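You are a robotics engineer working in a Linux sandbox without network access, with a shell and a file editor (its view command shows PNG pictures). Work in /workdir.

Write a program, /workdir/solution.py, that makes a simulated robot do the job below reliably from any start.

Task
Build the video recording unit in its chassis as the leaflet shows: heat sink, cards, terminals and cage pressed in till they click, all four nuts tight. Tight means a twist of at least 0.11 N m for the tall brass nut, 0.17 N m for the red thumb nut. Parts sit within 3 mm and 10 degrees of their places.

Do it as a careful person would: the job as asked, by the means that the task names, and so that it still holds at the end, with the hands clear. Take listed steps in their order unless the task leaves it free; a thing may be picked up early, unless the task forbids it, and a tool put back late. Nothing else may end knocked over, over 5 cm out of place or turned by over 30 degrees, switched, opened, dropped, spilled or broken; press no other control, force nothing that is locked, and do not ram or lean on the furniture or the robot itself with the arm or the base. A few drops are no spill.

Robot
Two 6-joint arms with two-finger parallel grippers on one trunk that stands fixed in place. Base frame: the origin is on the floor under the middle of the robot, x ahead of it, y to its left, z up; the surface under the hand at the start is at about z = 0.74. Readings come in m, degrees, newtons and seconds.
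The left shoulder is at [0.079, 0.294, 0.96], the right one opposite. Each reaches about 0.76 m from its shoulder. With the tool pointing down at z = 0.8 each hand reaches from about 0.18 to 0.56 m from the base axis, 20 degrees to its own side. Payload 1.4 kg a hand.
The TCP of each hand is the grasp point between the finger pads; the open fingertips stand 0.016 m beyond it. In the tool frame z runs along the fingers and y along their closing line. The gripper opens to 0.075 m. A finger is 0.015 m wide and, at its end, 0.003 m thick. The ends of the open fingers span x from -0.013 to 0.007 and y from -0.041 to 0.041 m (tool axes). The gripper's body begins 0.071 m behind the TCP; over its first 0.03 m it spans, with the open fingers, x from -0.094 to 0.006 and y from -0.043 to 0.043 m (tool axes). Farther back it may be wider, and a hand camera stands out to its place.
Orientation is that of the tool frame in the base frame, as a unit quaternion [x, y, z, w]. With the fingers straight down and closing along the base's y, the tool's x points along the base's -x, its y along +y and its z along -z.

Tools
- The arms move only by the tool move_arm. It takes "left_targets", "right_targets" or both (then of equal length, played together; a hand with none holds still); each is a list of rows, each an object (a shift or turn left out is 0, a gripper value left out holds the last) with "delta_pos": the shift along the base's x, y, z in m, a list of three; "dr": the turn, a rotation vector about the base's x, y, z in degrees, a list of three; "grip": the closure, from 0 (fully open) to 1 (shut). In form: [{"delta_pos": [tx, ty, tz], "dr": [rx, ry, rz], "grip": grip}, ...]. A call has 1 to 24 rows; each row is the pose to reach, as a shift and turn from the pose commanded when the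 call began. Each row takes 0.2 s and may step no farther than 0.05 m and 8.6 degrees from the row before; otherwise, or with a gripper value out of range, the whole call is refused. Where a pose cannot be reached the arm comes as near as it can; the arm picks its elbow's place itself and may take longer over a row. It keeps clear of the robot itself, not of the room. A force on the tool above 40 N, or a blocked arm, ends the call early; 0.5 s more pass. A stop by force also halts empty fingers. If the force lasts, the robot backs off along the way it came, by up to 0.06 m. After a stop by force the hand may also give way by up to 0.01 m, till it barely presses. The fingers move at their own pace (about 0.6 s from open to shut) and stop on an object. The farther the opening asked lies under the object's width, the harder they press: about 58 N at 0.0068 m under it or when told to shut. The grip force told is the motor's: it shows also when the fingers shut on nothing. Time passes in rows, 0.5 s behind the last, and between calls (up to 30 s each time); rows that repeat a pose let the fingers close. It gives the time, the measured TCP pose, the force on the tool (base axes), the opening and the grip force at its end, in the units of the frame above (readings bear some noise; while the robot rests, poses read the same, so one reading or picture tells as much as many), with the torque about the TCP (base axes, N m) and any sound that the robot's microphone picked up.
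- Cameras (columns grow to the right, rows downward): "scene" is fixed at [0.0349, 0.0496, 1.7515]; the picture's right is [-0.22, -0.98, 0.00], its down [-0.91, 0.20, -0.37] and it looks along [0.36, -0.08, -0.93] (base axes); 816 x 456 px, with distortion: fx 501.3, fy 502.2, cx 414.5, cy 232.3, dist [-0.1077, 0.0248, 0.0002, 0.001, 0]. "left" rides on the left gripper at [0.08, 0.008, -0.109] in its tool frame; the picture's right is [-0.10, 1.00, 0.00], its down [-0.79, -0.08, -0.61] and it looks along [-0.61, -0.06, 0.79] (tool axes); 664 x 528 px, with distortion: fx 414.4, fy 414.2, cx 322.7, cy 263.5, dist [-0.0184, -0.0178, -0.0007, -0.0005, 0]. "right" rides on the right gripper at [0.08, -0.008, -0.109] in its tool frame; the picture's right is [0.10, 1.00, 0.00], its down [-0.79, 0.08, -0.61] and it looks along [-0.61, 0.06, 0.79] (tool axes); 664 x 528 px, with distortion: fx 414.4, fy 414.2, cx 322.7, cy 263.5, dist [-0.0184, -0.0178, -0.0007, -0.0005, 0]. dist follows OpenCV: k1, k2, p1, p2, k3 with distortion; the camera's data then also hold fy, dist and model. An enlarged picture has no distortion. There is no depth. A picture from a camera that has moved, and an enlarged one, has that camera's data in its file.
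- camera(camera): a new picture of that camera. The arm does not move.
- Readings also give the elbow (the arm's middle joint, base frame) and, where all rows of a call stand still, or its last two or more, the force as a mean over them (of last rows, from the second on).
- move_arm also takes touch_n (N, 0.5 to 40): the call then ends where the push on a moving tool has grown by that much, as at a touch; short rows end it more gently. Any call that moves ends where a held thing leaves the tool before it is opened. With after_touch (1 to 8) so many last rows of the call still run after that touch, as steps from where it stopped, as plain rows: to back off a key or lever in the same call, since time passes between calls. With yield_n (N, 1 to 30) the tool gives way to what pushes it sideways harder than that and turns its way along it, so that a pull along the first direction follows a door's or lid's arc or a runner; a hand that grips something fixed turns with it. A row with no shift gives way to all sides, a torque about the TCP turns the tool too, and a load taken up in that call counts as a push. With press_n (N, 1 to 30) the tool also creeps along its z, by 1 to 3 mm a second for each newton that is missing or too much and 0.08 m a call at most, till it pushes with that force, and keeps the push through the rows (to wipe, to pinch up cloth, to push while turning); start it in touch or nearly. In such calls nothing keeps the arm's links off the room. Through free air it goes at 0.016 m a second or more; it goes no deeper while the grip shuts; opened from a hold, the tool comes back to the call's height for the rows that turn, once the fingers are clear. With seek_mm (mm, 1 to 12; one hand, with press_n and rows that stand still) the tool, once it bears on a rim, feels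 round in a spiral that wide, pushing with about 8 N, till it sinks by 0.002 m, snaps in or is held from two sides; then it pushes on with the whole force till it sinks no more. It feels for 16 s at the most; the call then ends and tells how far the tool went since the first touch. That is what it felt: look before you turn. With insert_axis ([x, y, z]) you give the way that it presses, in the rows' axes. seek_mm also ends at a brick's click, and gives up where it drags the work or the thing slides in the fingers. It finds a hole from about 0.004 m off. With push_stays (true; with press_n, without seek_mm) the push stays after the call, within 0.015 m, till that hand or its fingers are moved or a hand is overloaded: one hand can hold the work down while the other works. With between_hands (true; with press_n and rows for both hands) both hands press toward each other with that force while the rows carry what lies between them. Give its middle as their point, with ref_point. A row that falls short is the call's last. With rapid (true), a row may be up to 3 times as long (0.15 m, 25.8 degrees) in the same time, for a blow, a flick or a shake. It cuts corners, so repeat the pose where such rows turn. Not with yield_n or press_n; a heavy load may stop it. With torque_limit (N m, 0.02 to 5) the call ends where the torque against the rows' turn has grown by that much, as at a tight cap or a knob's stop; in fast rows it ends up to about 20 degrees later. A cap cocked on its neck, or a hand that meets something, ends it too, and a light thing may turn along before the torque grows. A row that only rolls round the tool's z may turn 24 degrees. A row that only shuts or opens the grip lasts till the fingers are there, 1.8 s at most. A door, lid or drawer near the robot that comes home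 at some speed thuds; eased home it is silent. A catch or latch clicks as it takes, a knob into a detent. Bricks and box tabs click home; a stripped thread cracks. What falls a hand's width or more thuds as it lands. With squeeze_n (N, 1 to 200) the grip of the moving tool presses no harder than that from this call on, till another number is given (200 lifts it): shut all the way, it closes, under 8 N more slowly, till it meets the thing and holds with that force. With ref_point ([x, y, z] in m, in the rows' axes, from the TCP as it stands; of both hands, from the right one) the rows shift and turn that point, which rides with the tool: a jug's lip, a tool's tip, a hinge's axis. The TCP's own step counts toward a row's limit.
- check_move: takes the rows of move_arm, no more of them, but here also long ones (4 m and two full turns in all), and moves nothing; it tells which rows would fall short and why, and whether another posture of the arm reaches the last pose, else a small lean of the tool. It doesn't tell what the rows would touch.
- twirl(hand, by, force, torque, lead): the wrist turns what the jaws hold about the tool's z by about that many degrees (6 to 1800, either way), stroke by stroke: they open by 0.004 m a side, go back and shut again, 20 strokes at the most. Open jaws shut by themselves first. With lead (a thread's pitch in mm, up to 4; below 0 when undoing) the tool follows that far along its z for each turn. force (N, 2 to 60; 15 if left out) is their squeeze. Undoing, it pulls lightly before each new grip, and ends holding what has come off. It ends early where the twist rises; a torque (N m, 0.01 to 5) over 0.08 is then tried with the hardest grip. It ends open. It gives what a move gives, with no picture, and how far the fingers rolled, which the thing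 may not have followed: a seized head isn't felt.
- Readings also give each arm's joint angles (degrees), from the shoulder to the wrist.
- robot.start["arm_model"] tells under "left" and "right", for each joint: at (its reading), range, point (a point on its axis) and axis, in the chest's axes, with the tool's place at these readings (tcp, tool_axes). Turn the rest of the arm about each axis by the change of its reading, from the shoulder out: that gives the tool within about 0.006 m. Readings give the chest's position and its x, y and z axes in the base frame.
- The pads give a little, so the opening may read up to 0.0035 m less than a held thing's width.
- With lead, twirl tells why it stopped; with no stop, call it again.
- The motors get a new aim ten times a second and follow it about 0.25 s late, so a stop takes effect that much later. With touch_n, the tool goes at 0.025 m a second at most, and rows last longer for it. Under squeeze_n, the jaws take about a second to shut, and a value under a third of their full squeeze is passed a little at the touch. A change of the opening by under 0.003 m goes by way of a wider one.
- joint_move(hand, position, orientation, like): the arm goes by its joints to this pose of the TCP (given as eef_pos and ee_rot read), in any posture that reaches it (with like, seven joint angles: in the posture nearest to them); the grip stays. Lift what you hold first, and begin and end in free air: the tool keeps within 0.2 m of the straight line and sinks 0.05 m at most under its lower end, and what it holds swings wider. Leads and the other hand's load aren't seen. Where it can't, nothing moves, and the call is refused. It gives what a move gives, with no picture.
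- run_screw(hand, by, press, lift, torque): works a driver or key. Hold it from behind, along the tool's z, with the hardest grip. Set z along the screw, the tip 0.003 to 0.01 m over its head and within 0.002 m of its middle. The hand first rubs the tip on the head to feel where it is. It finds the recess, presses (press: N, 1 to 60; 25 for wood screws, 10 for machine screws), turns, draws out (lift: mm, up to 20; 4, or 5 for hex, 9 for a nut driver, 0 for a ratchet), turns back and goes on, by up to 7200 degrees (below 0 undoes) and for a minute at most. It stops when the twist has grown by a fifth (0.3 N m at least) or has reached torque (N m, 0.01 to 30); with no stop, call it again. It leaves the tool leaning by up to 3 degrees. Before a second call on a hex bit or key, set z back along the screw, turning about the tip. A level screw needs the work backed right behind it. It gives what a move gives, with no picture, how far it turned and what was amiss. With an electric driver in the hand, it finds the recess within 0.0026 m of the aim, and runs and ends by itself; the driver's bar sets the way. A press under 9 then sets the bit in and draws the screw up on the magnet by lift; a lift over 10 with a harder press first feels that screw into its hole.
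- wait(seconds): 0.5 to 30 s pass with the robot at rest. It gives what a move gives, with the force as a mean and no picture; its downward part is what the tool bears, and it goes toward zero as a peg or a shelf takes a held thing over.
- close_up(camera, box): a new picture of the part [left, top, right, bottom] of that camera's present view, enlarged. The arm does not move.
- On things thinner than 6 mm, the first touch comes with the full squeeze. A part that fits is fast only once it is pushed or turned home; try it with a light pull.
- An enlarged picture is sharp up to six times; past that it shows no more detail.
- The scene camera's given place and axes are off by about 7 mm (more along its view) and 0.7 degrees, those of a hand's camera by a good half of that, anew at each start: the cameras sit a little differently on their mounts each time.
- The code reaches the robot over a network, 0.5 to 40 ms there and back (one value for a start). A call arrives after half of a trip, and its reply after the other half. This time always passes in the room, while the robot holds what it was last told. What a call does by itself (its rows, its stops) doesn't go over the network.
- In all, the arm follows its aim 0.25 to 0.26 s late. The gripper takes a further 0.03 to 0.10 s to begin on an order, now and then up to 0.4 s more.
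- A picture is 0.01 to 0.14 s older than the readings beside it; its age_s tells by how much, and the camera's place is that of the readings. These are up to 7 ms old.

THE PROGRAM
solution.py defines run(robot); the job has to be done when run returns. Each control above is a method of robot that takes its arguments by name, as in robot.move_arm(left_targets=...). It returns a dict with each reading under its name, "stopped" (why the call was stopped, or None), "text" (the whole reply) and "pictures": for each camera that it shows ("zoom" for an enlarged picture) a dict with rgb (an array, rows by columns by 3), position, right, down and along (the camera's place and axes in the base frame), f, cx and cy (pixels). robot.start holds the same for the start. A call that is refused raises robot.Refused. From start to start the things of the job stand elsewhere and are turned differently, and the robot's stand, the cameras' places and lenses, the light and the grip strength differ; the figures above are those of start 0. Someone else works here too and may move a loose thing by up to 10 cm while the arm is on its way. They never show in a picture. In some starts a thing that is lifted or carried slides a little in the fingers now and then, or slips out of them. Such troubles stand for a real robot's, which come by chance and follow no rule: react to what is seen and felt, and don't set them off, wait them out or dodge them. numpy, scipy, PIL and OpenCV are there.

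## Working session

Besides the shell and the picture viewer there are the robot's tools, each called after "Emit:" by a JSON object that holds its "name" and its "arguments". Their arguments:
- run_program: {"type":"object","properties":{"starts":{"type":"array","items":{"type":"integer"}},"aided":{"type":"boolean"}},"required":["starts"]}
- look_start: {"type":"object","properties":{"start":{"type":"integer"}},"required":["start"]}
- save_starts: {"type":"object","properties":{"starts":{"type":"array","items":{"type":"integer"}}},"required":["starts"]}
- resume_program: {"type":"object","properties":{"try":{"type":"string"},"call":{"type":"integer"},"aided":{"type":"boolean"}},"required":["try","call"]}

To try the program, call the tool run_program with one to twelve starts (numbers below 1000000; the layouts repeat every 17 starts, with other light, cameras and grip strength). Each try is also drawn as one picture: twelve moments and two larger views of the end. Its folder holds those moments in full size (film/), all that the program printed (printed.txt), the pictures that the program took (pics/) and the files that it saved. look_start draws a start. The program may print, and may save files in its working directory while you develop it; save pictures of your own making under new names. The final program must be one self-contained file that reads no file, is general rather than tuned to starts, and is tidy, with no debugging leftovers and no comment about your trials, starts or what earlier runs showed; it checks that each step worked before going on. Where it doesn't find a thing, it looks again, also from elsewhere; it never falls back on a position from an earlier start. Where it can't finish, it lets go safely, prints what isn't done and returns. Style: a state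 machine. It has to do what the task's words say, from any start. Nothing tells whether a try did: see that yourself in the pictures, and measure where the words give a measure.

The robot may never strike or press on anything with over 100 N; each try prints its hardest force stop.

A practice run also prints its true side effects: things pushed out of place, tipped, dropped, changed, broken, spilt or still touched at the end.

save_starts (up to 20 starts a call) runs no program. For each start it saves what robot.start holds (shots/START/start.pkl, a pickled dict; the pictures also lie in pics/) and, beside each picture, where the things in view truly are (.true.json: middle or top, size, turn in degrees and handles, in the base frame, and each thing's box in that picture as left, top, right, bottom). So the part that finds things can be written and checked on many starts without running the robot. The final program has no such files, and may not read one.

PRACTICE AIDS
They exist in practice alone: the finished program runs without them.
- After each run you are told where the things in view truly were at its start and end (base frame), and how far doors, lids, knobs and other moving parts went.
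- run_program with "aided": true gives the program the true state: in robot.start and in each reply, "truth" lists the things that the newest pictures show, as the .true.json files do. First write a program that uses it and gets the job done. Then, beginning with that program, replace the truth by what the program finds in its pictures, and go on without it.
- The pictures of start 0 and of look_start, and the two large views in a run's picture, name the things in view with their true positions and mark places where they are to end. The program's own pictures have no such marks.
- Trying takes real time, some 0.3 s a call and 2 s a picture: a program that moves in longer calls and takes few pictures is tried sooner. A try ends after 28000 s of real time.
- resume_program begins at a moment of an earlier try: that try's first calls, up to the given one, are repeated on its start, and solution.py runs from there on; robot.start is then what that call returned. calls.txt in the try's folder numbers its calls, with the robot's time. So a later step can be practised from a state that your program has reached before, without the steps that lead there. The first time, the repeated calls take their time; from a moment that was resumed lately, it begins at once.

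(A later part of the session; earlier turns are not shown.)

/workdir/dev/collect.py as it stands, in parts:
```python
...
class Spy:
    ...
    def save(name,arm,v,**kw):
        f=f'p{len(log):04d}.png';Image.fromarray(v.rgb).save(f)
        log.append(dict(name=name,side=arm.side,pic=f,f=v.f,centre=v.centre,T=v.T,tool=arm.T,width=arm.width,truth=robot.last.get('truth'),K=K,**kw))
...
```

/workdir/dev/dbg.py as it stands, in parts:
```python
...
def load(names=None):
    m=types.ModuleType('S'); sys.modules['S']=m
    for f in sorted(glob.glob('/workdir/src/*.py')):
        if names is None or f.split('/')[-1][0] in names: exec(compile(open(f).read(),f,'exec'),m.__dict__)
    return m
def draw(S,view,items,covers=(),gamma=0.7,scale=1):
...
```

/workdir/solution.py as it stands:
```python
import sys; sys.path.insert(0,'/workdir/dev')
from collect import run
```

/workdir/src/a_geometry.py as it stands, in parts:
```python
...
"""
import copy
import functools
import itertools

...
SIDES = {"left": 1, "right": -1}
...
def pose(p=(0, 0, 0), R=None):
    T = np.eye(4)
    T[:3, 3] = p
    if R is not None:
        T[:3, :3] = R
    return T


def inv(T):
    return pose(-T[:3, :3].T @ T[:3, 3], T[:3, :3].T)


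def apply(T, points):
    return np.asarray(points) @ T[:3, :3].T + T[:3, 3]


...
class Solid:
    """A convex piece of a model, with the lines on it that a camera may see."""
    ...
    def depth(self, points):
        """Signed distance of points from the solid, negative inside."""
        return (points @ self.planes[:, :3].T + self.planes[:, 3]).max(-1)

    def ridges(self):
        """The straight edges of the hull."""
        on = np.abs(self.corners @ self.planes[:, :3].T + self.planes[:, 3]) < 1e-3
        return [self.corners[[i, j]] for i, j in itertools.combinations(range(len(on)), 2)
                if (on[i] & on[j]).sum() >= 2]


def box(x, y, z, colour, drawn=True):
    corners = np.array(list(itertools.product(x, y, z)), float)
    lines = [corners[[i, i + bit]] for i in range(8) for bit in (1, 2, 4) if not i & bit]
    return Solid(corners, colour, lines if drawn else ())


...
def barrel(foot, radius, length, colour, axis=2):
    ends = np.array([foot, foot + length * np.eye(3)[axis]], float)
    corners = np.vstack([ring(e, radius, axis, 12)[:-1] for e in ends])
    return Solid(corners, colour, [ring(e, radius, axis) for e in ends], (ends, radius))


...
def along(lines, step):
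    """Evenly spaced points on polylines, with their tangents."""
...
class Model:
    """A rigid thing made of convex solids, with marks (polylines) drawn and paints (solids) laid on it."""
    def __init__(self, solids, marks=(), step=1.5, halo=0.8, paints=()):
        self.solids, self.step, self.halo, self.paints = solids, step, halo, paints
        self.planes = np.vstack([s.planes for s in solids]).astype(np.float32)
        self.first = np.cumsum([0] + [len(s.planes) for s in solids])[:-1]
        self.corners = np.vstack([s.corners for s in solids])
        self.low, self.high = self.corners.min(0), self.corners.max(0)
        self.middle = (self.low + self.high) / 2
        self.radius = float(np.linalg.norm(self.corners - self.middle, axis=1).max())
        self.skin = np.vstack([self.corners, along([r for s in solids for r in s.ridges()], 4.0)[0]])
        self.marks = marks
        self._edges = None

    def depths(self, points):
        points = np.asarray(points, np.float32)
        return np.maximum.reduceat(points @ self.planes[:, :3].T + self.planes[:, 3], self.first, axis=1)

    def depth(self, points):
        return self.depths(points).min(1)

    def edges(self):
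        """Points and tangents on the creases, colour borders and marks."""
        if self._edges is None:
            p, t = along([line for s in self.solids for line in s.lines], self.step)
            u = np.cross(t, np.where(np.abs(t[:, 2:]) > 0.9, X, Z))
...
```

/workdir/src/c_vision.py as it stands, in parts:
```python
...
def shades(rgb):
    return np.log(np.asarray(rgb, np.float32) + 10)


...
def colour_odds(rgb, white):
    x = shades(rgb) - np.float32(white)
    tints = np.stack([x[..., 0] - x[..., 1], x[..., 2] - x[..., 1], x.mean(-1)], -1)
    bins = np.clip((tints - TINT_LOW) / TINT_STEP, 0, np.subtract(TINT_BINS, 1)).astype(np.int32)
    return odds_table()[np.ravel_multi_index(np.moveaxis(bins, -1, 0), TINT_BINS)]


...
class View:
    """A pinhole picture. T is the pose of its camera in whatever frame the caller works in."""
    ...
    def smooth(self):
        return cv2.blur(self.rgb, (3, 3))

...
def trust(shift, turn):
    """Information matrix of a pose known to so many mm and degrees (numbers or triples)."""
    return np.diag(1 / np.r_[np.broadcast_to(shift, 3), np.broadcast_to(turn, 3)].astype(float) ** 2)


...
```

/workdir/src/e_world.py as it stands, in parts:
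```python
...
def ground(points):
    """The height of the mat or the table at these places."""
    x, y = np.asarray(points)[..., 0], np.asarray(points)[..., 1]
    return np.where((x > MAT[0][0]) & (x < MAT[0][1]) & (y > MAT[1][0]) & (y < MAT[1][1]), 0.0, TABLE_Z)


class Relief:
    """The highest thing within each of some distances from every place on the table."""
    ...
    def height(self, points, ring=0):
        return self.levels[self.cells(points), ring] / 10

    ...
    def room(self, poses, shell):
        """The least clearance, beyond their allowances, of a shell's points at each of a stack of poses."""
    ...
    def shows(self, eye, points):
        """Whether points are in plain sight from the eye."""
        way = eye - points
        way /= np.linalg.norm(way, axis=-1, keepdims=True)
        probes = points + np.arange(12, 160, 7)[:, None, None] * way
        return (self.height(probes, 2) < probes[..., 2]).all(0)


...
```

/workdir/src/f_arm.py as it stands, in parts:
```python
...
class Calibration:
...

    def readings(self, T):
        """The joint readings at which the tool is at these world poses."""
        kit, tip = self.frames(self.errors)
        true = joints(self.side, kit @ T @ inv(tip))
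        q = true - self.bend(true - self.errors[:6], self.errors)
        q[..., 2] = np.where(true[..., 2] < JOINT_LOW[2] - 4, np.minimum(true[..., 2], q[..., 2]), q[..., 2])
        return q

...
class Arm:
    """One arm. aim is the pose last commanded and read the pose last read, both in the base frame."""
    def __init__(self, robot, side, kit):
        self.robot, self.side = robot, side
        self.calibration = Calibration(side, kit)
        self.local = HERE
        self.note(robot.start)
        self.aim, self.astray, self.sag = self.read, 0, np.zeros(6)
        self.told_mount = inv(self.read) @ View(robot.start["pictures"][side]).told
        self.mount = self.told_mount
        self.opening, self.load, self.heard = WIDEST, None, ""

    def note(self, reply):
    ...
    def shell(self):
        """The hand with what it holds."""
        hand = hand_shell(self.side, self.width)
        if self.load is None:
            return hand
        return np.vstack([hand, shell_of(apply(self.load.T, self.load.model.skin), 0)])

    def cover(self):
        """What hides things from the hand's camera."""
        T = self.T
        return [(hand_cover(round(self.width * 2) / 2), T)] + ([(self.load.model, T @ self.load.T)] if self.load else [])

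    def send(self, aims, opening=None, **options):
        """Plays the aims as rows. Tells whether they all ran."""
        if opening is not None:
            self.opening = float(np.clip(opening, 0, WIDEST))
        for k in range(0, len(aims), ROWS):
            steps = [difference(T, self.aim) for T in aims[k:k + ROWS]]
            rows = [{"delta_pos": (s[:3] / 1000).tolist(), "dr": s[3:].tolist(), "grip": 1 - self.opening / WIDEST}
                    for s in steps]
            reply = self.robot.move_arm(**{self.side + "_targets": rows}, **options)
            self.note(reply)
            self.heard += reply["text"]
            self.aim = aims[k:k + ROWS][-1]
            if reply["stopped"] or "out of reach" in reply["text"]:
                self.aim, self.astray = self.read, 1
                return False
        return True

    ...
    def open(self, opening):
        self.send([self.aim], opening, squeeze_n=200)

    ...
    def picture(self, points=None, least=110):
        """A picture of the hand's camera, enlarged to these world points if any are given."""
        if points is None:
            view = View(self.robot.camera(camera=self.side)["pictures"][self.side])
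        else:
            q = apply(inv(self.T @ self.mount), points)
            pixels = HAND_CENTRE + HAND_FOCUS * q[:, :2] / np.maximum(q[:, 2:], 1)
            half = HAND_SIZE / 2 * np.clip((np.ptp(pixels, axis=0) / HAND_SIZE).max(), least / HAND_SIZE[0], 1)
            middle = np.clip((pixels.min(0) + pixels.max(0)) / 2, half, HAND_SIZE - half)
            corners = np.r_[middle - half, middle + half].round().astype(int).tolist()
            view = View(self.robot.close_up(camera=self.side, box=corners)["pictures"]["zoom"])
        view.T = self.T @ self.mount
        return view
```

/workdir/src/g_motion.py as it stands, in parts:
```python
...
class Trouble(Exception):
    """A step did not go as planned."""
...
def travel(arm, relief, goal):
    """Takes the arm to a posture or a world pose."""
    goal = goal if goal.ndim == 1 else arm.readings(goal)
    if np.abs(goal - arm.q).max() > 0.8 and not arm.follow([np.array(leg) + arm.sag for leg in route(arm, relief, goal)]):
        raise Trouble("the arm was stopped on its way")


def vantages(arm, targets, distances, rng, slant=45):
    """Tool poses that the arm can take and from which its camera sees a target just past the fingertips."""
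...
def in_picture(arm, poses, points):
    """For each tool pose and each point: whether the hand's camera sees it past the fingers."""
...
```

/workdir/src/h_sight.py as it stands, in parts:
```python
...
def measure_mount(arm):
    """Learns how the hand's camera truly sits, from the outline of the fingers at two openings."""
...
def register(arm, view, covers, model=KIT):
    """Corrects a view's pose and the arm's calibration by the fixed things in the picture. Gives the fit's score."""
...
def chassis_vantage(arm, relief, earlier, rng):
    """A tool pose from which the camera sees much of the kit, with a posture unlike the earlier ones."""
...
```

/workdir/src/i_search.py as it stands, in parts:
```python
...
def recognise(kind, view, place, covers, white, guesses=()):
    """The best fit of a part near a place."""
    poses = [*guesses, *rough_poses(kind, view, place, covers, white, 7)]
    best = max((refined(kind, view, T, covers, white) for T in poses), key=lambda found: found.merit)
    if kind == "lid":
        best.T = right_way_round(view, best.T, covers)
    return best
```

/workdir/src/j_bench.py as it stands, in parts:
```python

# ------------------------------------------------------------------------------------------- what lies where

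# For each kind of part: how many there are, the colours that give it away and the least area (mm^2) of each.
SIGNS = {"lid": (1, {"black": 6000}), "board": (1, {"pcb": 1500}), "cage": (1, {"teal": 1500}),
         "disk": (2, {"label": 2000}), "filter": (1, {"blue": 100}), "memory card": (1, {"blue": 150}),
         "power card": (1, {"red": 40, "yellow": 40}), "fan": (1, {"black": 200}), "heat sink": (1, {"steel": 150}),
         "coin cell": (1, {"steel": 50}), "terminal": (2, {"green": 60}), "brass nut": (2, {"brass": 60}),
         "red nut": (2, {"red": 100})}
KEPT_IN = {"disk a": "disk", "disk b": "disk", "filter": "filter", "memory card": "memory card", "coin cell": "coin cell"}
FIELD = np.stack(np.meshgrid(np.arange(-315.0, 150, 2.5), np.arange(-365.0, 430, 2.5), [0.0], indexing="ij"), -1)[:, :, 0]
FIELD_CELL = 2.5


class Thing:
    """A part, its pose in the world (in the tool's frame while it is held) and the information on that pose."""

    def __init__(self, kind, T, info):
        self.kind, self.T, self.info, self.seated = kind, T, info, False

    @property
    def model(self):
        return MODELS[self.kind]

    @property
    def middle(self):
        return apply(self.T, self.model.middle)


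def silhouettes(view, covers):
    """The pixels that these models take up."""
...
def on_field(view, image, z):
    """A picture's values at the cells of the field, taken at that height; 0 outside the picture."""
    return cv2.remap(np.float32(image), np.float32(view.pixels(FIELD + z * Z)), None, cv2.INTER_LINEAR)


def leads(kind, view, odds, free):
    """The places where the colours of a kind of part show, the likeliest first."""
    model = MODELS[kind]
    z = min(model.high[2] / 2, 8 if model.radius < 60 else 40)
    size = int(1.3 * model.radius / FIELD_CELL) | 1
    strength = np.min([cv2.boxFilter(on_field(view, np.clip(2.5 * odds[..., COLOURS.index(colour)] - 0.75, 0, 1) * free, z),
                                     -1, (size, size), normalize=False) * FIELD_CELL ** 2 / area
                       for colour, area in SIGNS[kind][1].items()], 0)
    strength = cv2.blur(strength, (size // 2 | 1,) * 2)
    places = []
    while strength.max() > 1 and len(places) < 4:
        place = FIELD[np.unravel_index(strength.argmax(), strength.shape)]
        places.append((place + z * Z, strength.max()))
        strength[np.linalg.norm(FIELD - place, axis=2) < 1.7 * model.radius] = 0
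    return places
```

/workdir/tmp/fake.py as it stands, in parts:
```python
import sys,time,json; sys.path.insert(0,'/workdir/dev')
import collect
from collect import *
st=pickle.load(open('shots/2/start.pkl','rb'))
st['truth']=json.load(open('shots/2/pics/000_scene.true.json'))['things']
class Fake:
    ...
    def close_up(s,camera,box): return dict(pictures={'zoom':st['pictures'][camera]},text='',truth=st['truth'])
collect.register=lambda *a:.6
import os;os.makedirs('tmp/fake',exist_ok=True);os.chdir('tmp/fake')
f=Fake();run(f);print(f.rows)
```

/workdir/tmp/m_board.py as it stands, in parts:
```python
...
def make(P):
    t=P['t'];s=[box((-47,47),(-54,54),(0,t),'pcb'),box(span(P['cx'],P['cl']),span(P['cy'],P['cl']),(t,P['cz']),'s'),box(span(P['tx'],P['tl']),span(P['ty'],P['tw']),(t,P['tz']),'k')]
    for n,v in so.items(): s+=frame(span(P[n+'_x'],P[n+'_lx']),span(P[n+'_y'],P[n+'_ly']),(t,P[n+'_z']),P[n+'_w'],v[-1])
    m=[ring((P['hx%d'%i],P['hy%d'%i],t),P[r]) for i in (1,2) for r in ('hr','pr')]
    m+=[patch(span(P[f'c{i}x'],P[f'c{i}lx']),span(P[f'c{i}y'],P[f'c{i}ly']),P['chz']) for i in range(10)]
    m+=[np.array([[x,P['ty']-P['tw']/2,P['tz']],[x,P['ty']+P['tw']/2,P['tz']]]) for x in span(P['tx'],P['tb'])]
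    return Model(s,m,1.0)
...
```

View /workdir/tmp/a.png

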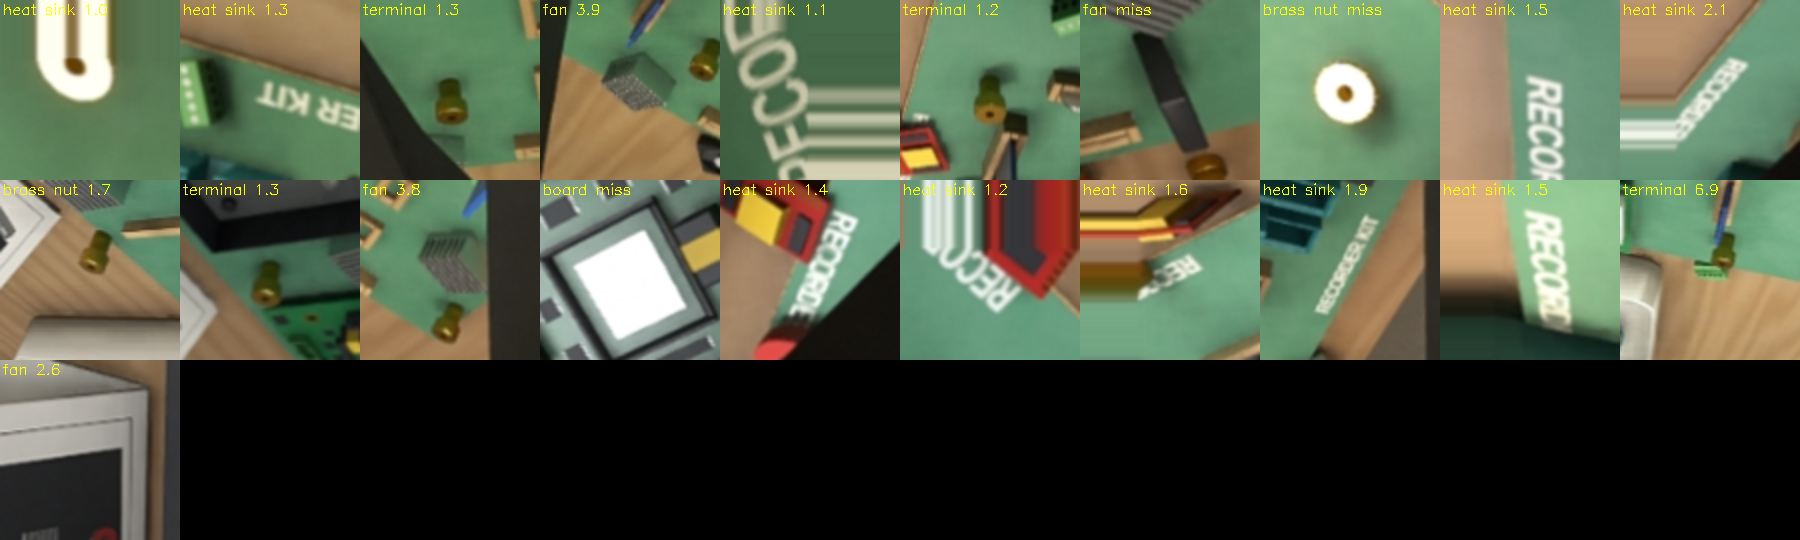

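```bash
cd /workdir; python - <<'E'
s=open('src/a_geometry.py').read()
s=s.replace('''        self.skin = np.vstack([self.corners, along([r for s in solids for r in s.ridges()], 4.0)[0]])
        self.marks = marks
        self._edges = None
''','''        self.marks = marks
        self._edges = None

    @functools.cached_property
    def skin(self):
        """Points along all ridges."""
        return np.vstack([self.corners, along([r for s in self.solids for r in s.ridges()], 4.0)[0]])

    @functools.cached_property
    def balls(self):
        """The middle and the radius of each solid."""
        middles = [(s.corners.min(0) + s.corners.max(0)) / 2 for s in self.solids]
        return np.array(middles), np.array([np.linalg.norm(s.corners - m, axis=1).max() for s, m in zip(self.solids, middles)])
''')
s=s.replace('''    def ridges(self):
        """The straight''','''    def moved(self, T):
        return Solid(apply(T, self.corners), self.colour, [apply(T, line) for line in self.lines],
                     self.barrel and (apply(T, self.barrel[0]), self.barrel[1]))

    def ridges(self):
        """The straight''')
s=s.replace("import copy\n","import copy\nimport enum\n")
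open('src/a_geometry.py','w').write(s)
s=open('src/j_bench.py').read()
s=s.replace('''FIELD = np.stack(np.meshgrid(np.arange(-315.0, 150, 2.5), np.arange(-365.0, 430, 2.5), [0.0], indexing="ij"), -1)[:, :, 0]
FIELD_CELL = 2.5
''','''FIELD_CELL = 2.5
FIELD = np.stack(np.meshgrid(np.arange(-315, 150, FIELD_CELL), np.arange(-365, 430, FIELD_CELL), [0], indexing="ij"), -1)[:, :, 0]
CELLS_SEARCHED = FIELD[4::6, 4::6].reshape(-1, 3)
FOG = Model([box((-330, 140), (-380, 430), (0, 92), "fog")])
OFF_TABLE = Model([box((-900, TABLE_FRONT - 3), (-900, 900), (TABLE_Z - 2, TABLE_Z), "floor")])
''')
s=s.replace("places.append((place + z * Z, strength.max()))","places.append(place + z * Z)")
s+='''

def convincing(found):
    return found.score > 0.64 and found.colour > 0.05 and found.shown > 0.55 and found.score + 0.3 * found.colour > 0.8


def around(place, radius):
    return place + radius * np.vstack([np.eye(3), -np.eye(3)])


class Bench:
    """The parts that are known to lie on the table or to sit in the unit."""

    def __init__(self, kit):
        self.trunk = inv(kit)
        self.things = [Thing(kind, pose((*HOLDERS[holder][0], 0)), trust((1.5, 1.5, 0.5), 3)) for holder, kind in KEPT_IN.items()]
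        self.looks, self.cache = [], {}

    def loose(self, kind):
        return [thing for thing in self.things if thing.kind == kind and not thing.seated]

    def missing(self, kind):
        return SIGNS[kind][0] - sum(thing.kind == kind for thing in self.things)

    def remembered(self, name, things, make):
        key = [(thing.kind, thing.T.tobytes()) for thing in things]
        if self.cache.get(name, [None])[0] != key:
            self.cache.pop(name, None)
            self.cache[name] = key, make([(thing.model, thing.T) for thing in things])
        return self.cache[name][1]

    def relief(self, but=None):
        return self.remembered("relief", [thing for thing in self.things if thing is not but],
                               lambda models: Relief([*models, (TRUNK, self.trunk)]))

    def fog(self):
        """The relief to keep to while parts may lie anywhere."""
        return self.remembered("fog", [thing for thing in self.things if thing.seated],
                               lambda models: Relief([*models, (FOG, HERE), (TRUNK, self.trunk)]))

    def unit(self):
        """The mat and the chassis with what has been built in."""
        def joined(models):
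            return Model(KIT.solids + [solid.moved(T) for model, T in models for solid in model.solids],
                         [apply(T, mark) for model, T in models for mark in model.marks], 2.0)

        return self.remembered("unit", [thing for thing in self.things if thing.seated], joined)

    def covers(self, eye, place, radius, but=None):
        """The pieces of things that may stand between the eye and a ball."""
        covers = []
        for model, T in [(CHASSIS, HERE), (FIXTURES, HERE), (TRUNK, self.trunk)] + [
                (thing.model, thing.T) for thing in self.things if thing is not but]:
            middles, way = apply(T, model.balls[0]) - eye, place - eye
            share = np.clip(middles @ way / (way @ way), 0, 1)
            near = np.linalg.norm(middles - np.outer(share, way), axis=1) < model.balls[1] + radius * share + 3
            if near.any():
                covers.append((Model([solid for solid, keep in zip(model.solids, near) if keep], halo=0.4), T))
        return covers

    def look(self, arm, points=None):
        """A picture whose pose has been corrected by the fixed things in it, and the score of that correction."""
        view = arm.picture(points)
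        score = register(arm, view, [(thing.model, thing.T) for thing in self.things if not thing.seated], self.unit())
        if score and points is None and len(arm.whites) < 5:
            plain = ~silhouettes(view, [*arm.cover(), (FIXTURES, HERE), *self.solid_things()])
            plain = (on_field(view, plain, 0) > 0.99) & (ground(FIELD) == 0)
            if plain.sum() > 1500:
                arm.whites.append(np.median(shades(on_field(view, view.rgb, 0)[plain]), 0))
        return view, score

    def solid_things(self):
        return [(CHASSIS, HERE), (SURROUNDINGS, HERE), (TRUNK, self.trunk)] + [(thing.model, thing.T) for thing in self.things]

    def identify(self, arm, view, kind, place, known=None):
        """The best fit of a part near a place, with the arm's own doubt taken into its information."""
        covers = arm.cover() + self.covers(view.T[:3, 3], place, 1.5 * MODELS[kind].radius, known)
        found = recognise(kind, view, place, covers, arm.white, [known.T] if known else [])
        found.info = np.linalg.inv(4 * np.linalg.inv(found.info) + np.linalg.inv(trust(1.5, 0.4)))
        snap(f"{kind} {found.score:.2f} c{found.colour:.2f} s{found.shown:.2f}", view, [(MODELS[kind], found.T)], covers)  #d
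        return found

    def examine(self, arm, view):
        """Follows up the leads to missing parts in a picture, and notes what the picture has covered."""
        odds, zooms, open_leads = colour_odds(view.smooth(), arm.white), [], []
        taken = silhouettes(view, [*arm.cover(), (OFF_TABLE, HERE), *self.solid_things()])
        for kind in SIGNS:
            radius = MODELS[kind].radius
            for place in leads(kind, view, odds, ~taken)[:self.missing(kind) + 1] if self.missing(kind) > 0 else ():
                if self.missing(kind) == 0 or np.linalg.norm(place - view.T[:3, 3]) > 480 + radius:
                    continue
                if not in_picture(arm, arm.T[None], around(place, 0.5 * radius)).mean() > 0.6:
                    open_leads.append(place)
                    continue
                if not any(np.linalg.norm(place - spot) < 0.4 * size and 1 <= size / radius < 1.6 for spot, size, _ in zooms[-1:]):
                    zooms.append((place, radius, arm.picture(around(place, 1.5 * radius + 6))))
                found = self.identify(arm, zooms[-1][2], kind, place)
                debug(f"  lead {kind} at {place.round()}: {found.score:.2f} c{found.colour:.2f} s{found.shown:.2f}")  #d
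                if convincing(found) and self.admit(Thing(kind, found.T, found.info)):
                    taken |= silhouettes(view, [(MODELS[kind], found.T)])
                elif found.score > 0.5 and found.colour > 0.3:
                    open_leads.append(place)
        seen = self.in_sight(arm, arm.T[None])[0].astype(float)
        for place in open_leads:
            seen[np.linalg.norm(CELLS_SEARCHED - place, axis=1) < 25] = -1
        self.looks.append((view.T[:3, 3], seen))

    def admit(self, thing):
        """Takes a newly found part in, unless it is only a piece of a larger one."""
        def overlap(a, b):
            return (b.model.depth(apply(inv(b.T) @ a.T, a.model.skin)) < 3).mean() > 0.45

        if any(overlap(thing, other) for other in self.things if other.model.radius >= thing.model.radius):
            return False
        self.things = [other for other in self.things if other.seated or not overlap(other, thing)] + [thing]
        return True

    def in_sight(self, arm, poses):
        """For each tool pose: which cells the hand's camera sees from near and from above."""
        eyes, cells = (poses @ arm.mount)[:, :3, 3], CELLS_SEARCHED + 6 * Z
        way = eyes[:, None] - cells
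        distance = np.linalg.norm(way, axis=2)
        seen = in_picture(arm, poses, cells) & (distance < 470) & (way[..., 2] > 0.62 * distance)
        relief = self.relief()
        for eye, row in zip(eyes, seen):
            row[row] = relief.shows(eye, cells[row])
        return seen

    def best_vantage(self, arm, interest, rng):
        """The tool pose that shows most of the interesting cells from a new side, and how much that is."""
        interest = interest * (self.relief().height(CELLS_SEARCHED) < 16) + 1e-9
        for _, seen in self.looks:
            interest = interest * np.choose((seen + 1).astype(int), (2, 1, 0.12))
        interest = np.minimum(interest, 6)
        targets = CELLS_SEARCHED[rng.choice(len(interest), 700, p=interest / interest.sum())]
        poses = vantages(arm, targets, (240, 400), rng, 48)[:110]
        poses = poses[self.fog().room(poses, arm.shell()) > TRANSIT_ROOM]
        poses = poses[apply(inv(self.trunk), (poses @ arm.mount)[:, :3, 3])[:, 0] > 170]
        if not len(poses):
            return None, 0.0
        worth = self.in_sight(arm, poses) * interest
        eyes = (poses @ arm.mount)[:, :3, 3]
        for eye, seen in self.looks:
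            alike = np.exp(-np.linalg.norm(eyes - eye, axis=1) ** 2 / 110 ** 2)
            worth *= 1 - 0.9 * np.outer(alike, seen != 0)
        gain = worth.sum(1) / (1 + np.abs(arm.readings(poses) - arm.q).max(1) / 300)
        return poses[gain.argmax()], gain.max()
'''
open('src/j_bench.py','w').write(s)
s=open('src/f_arm.py').read()
s=s.replace('''        self.opening, self.load, self.heard = WIDEST, None, ""
''','''        self.opening, self.load, self.heard, self.whites = WIDEST, None, "", []
''')
s=s.replace('''    def readings(self, T):
        return self.calibration.readings(inv''','''    @property
    def white(self):
        """The shades in which the hand's camera shows the mat."""
        return np.median(self.whites, 0)

    def readings(self, T):
        return self.calibration.readings(inv''')
open('src/f_arm.py','w').write(s)
E
cat > src/p_job.py <<'E'

# ------------------------------------------------------------------------------------------------ state machine

class State(enum.Enum):
    FIND_KIT = "find_kit"
    SEARCH = "search"
    NEXT_STEP = "next_step"
    FINISH = "finish"
    DONE = "done"


class Job:
    """Each state is a method that does one step, checks it and returns the next state."""

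    def __init__(self, robot):
        self.robot, self.state, self.rng = robot, State.FIND_KIT, np.random.default_rng(0)
        self.arms, self.arm, self.bench = {}, None, None
        self.wanted, self.near, self.looks_left = list(SIGNS), None, 16

    def step(self):
        self.state = getattr(self, self.state.value)()

    def park(self, arm):
        travel(arm, self.bench.fog(), PARK * (SIDES[arm.side], 1, 1, 1, 1, 1))

    def use(self, arm):
        """Lets this arm work: the other one gets out of its way, and the first time its errors are learnt."""
        if arm is not self.arm:
            self.park(next(other for other in self.arms.values() if other is not arm))
            self.arm = arm
        if arm.mount is arm.told_mount:
            measure_mount(arm)
        for _ in range(8):
            sightings = [sighting[0] for sighting in arm.calibration.sightings]
            if len(sightings) >= 3 and arm.whites:
                return
            travel(arm, self.bench.fog(), chassis_vantage(arm, self.bench.fog(), sightings, self.rng))
            view, score = self.bench.look(arm)
            debug(f"{arm.side} sighting {score:.2f}")  #d
            if score and len(sightings) >= 2 and arm.whites:
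                self.bench.examine(arm, view)
        raise Trouble(f"the {arm.side} camera does not find the kit")

    def find_kit(self):
        kit = find_kit(View(self.robot.start["pictures"]["scene"])).T
        self.arms = {side: Arm(self.robot, side, kit) for side in SIDES}
        self.bench = Bench(kit)
        self.use(self.arms["left"])
        return State.SEARCH

    def search(self):
        if not any(self.bench.missing(kind) for kind in self.wanted) or self.looks_left == 0:
            return State.NEXT_STEP
        self.looks_left -= 1
        interest = np.ones(len(CELLS_SEARCHED))
        offers = [(*self.bench.best_vantage(arm, interest, self.rng), arm) for arm in self.arms.values()]
        T, gain, arm = max(offers, key=lambda offer: offer[1] * (4 if offer[2] is self.arm else 1))
        debug(f"search {arm.side} gains {[round(o[1]) for o in offers]} missing {[k for k in SIGNS if self.bench.missing(k)]}")  #d
        fresh = len(arm.calibration.sightings) < 3
        self.use(arm)
        if not fresh and T is not None:
            travel(arm, self.bench.fog(), T)
            self.bench.examine(arm, self.bench.look(arm)[0])
        return State.SEARCH

    def next_step(self):
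        return State.FINISH

    def finish(self):
        return State.DONE


def run(robot):
    np.empty(30_000_000, np.uint8)
    job = Job(robot)
    while job.state is not State.DONE:
        job.step()
E
cat > dev/runner.py <<'E'
"""Runs the src modules with debugging output, state pickles and resume."""
from dbg import *
import os,time,io,json,traceback
S=load()
CFG=json.load(open('/workdir/dev/cfg.json'))
class Spy:
    def __init__(s,r): s.r=r;s.start=r.start;s.Refused=r.Refused;s.n=0;s.pics=0;s.t=r.start.get('t',0);s.truth={};s.see(r.start)
    def see(s,x):
        s.t=x.get('t',s.t)
        if x.get('truth'): s.last_truth=x['truth']
    def __getattr__(s,k):
        def f(**kw):
            s.n+=1;x=getattr(s.r,k)(**kw);s.see(x);s.pics+=k in('camera','close_up')
            if x.get('stopped') or 'out of reach' in x['text'] or 'sound' in x['text'].lower() and k!='camera' or CFG.get('verbose'): debug('  !!',k,x.get('stopped'),'|',' / '.join(l for l in x['text'].split('\n') if not l.startswith(('left_','right_','chest','t:')))[:300])
            s.last=x
            return x
        return f
SPY=None;LOG=None;NS=[0]
def debug(*a):
    print('%4d %6.1f'%(SPY.n,SPY.t),*a,file=LOG,flush=True)
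def snap(name,view,items,covers=()):
    NS[0]+=1;os.makedirs('snaps',exist_ok=True)
    im=draw(S,view,items,covers);cv2.putText(im,'%d %s'%(SPY.n,name),(4,24),0,.8,(255,255,255),2)
    Image.fromarray(im).save('snaps/%04d_%03d.jpg'%(SPY.n,NS[0]%1000),quality=82)
    if CFG.get('keep'):
        v=dict(rgb=cv2.imencode('.jpg',view.rgb,[1,97])[1],f=view.f,centre=view.centre,T=view.T,name=name,items=[T for m,T in items],kinds=[next((k for k,x in S.MODELS.items() if x is m),None) for m,T in items])
        pickle.dump(v,open('snaps/%04d_%03d.pkl'%(SPY.n,NS[0]%1000),'wb'))
S.debug=debug;S.snap=snap
class P(pickle.Pickler):
    def persistent_id(s,o): return 'robot' if o is SPY else None
def dump(job,path):
    c=None
    if job.bench: c,job.bench.cache=job.bench.cache,{}
    with open(path,'wb') as f: P(f).dump(job)
    if job.bench: job.bench.cache=c
def restore(path,robot=None):
    class U(pickle.Unpickler):
        def persistent_load(s,k): return robot
    return U(open(path,'rb')).load()
def run(robot):
    global SPY,LOG
    SPY=Spy(robot);LOG=open('debug.txt','w');os.makedirs('states',exist_ok=True);S.SPY=SPY
    if SPY.t>0:
        job=restore(CFG['resume'],SPY);SPY.n=int(os.path.basename(CFG['resume']).split('_')[0])
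    else: job=S.Job(SPY)
    if CFG.get('hook'): exec(open(CFG['hook']).read(),dict(S.__dict__,S=S,job=job,SPY=SPY,CFG=CFG))
    n=0
    try:
        while job.state is not S.State.DONE:
            dump(job,'states/%04d_%s.pkl'%(SPY.n,job.state.value))
            if CFG.get('until') and eval(CFG['until'],dict(S.__dict__,job=job,n=n,t=SPY.t)): break
            t0=time.process_time();st=job.state;job.step();n+=1
            if time.process_time()-t0>4: debug('  slow',st.value,'%.1f'%(time.process_time()-t0))
    except Exception:
        debug(traceback.format_exc());print(traceback.format_exc()[-500:])
    dump(job,'end.pkl');debug('end',job.state.value,'pics',SPY.pics,'cpu %.0f'%time.process_time())
    print('calls',SPY.n,'t',SPY.t,'pics',SPY.pics)
E
echo '{"keep":0}' > dev/cfg.json
cat > build.py <<'E'
import glob,sys
if sys.argv[1:]==['dev']:
    open('solution.py','w').write("import sys; sys.path.insert(0,'/workdir/dev')\nfrom runner import run\n")
else:
    text=''.join(l for f in sorted(glob.glob('src/*.py')) for l in open(f).read().replace('\n# ------','\n\n# ------',1).splitlines(True) if not l.rstrip().endswith('#d'))
    while '\n\n\n\n' in text: text=text.replace('\n\n\n\n','\n\n\n')
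    open('solution.py','w').write(text);print(len(text.splitlines()),'lines')
E
python build.py dev
cat > tmp/fake2.py <<'E'
import sys,time,json,os; sys.path.insert(0,'/workdir/dev')
import runner
from runner import *
globals().update({k:v for k,v in S.__dict__.items() if not k.startswith('_') and k!='run'})
src=open('/workdir/tmp/fake.py').read();exec(src[src.index('st=pickle'):src.index('collect.register')])
def reg(arm,view,*a):
    arm.calibration.sightings.append([arm.q]);return .6
S.register=reg
os.makedirs('tmp/fake',exist_ok=True);os.chdir('tmp/fake')
runner.run(Fake())
E
OMP_NUM_THREADS=1 timeout 500 python tmp/fake2.py; grep -v lead tmp/fake/debug.txt | tail -30 | cut -c1-200
```

```text
calls 157 t 0.0 pics 129
  37    0.0 search left gains [131, 317] missing ['lid', 'board', 'cage', 'power card', 'fan', 'terminal', 'brass nut', 'red nut']
  47    0.0   slow search 9.1
  47    0.0 search left gains [82, 262] missing ['lid', 'board', 'cage', 'power card', 'fan', 'terminal', 'brass nut', 'red nut']
  55    0.0   slow search 6.3
  55    0.0 search right gains [58, 319] missing ['lid', 'board', 'cage', 'power card', 'fan', 'terminal', 'brass nut', 'red nut']
  62    0.0 right sighting 0.60
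  64    0.0 right sighting 0.60
  66    0.0 right sighting 0.60
  69    0.0   slow search 4.5
  69    0.0 search right gains [87, 322] missing ['lid', 'board', 'cage', 'power card', 'fan', 'terminal', 'brass nut', 'red nut']
  75    0.0 search right gains [41, 113] missing ['lid', 'board', 'cage', 'power card', 'fan', 'terminal', 'brass nut', 'red nut']
  85    0.0   slow search 8.4
  85    0.0 search right gains [24, 51] missing ['lid', 'board', 'cage', 'power card', 'terminal', 'brass nut', 'red nut']
  93    0.0   slow search 5.3
  93    0.0 search right gains [29, 28] missing ['lid', 'board', 'cage', 'power card', 'terminal', 'brass nut', 'red nut']
 102    0.0   slow search 4.5
 102    0.0 search right gains [23, 27] missing ['lid', 'board', 'cage', 'power card', 'terminal', 'brass nut', 'red nut']
 110    0.0   slow search 4.5
 110    0.0 search right gains [10, 22] missing ['lid', 'board', 'cage', 'power card', 'terminal', 'brass nut']
 118    0.0   slow search 6.3
 118    0.0 search right gains [11, 7] missing ['lid', 'board', 'cage', 'power card', 'terminal', 'brass nut']
 127    0.0 search right gains [12, 8] missing ['lid', 'board', 'cage', 'power card', 'terminal', 'brass nut']
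 135    0.0   slow search 4.2
 135    0.0 search right gains [12, 6] missing ['lid', 'board', 'cage', 'power card', 'terminal', 'brass nut']
 142    0.0   slow search 4.2
 142    0.0 search right gains [10, 7] missing ['lid', 'board', 'cage', 'power card', 'terminal', 'brass nut']
 149    0.0   slow search 4.4
 149    0.0 search right gains [11, 3] missing ['lid', 'board', 'cage', 'power card', 'terminal', 'brass nut']
 157    0.0   slow search 4.7
 157    0.0 end done pics 129 cpu 104
```

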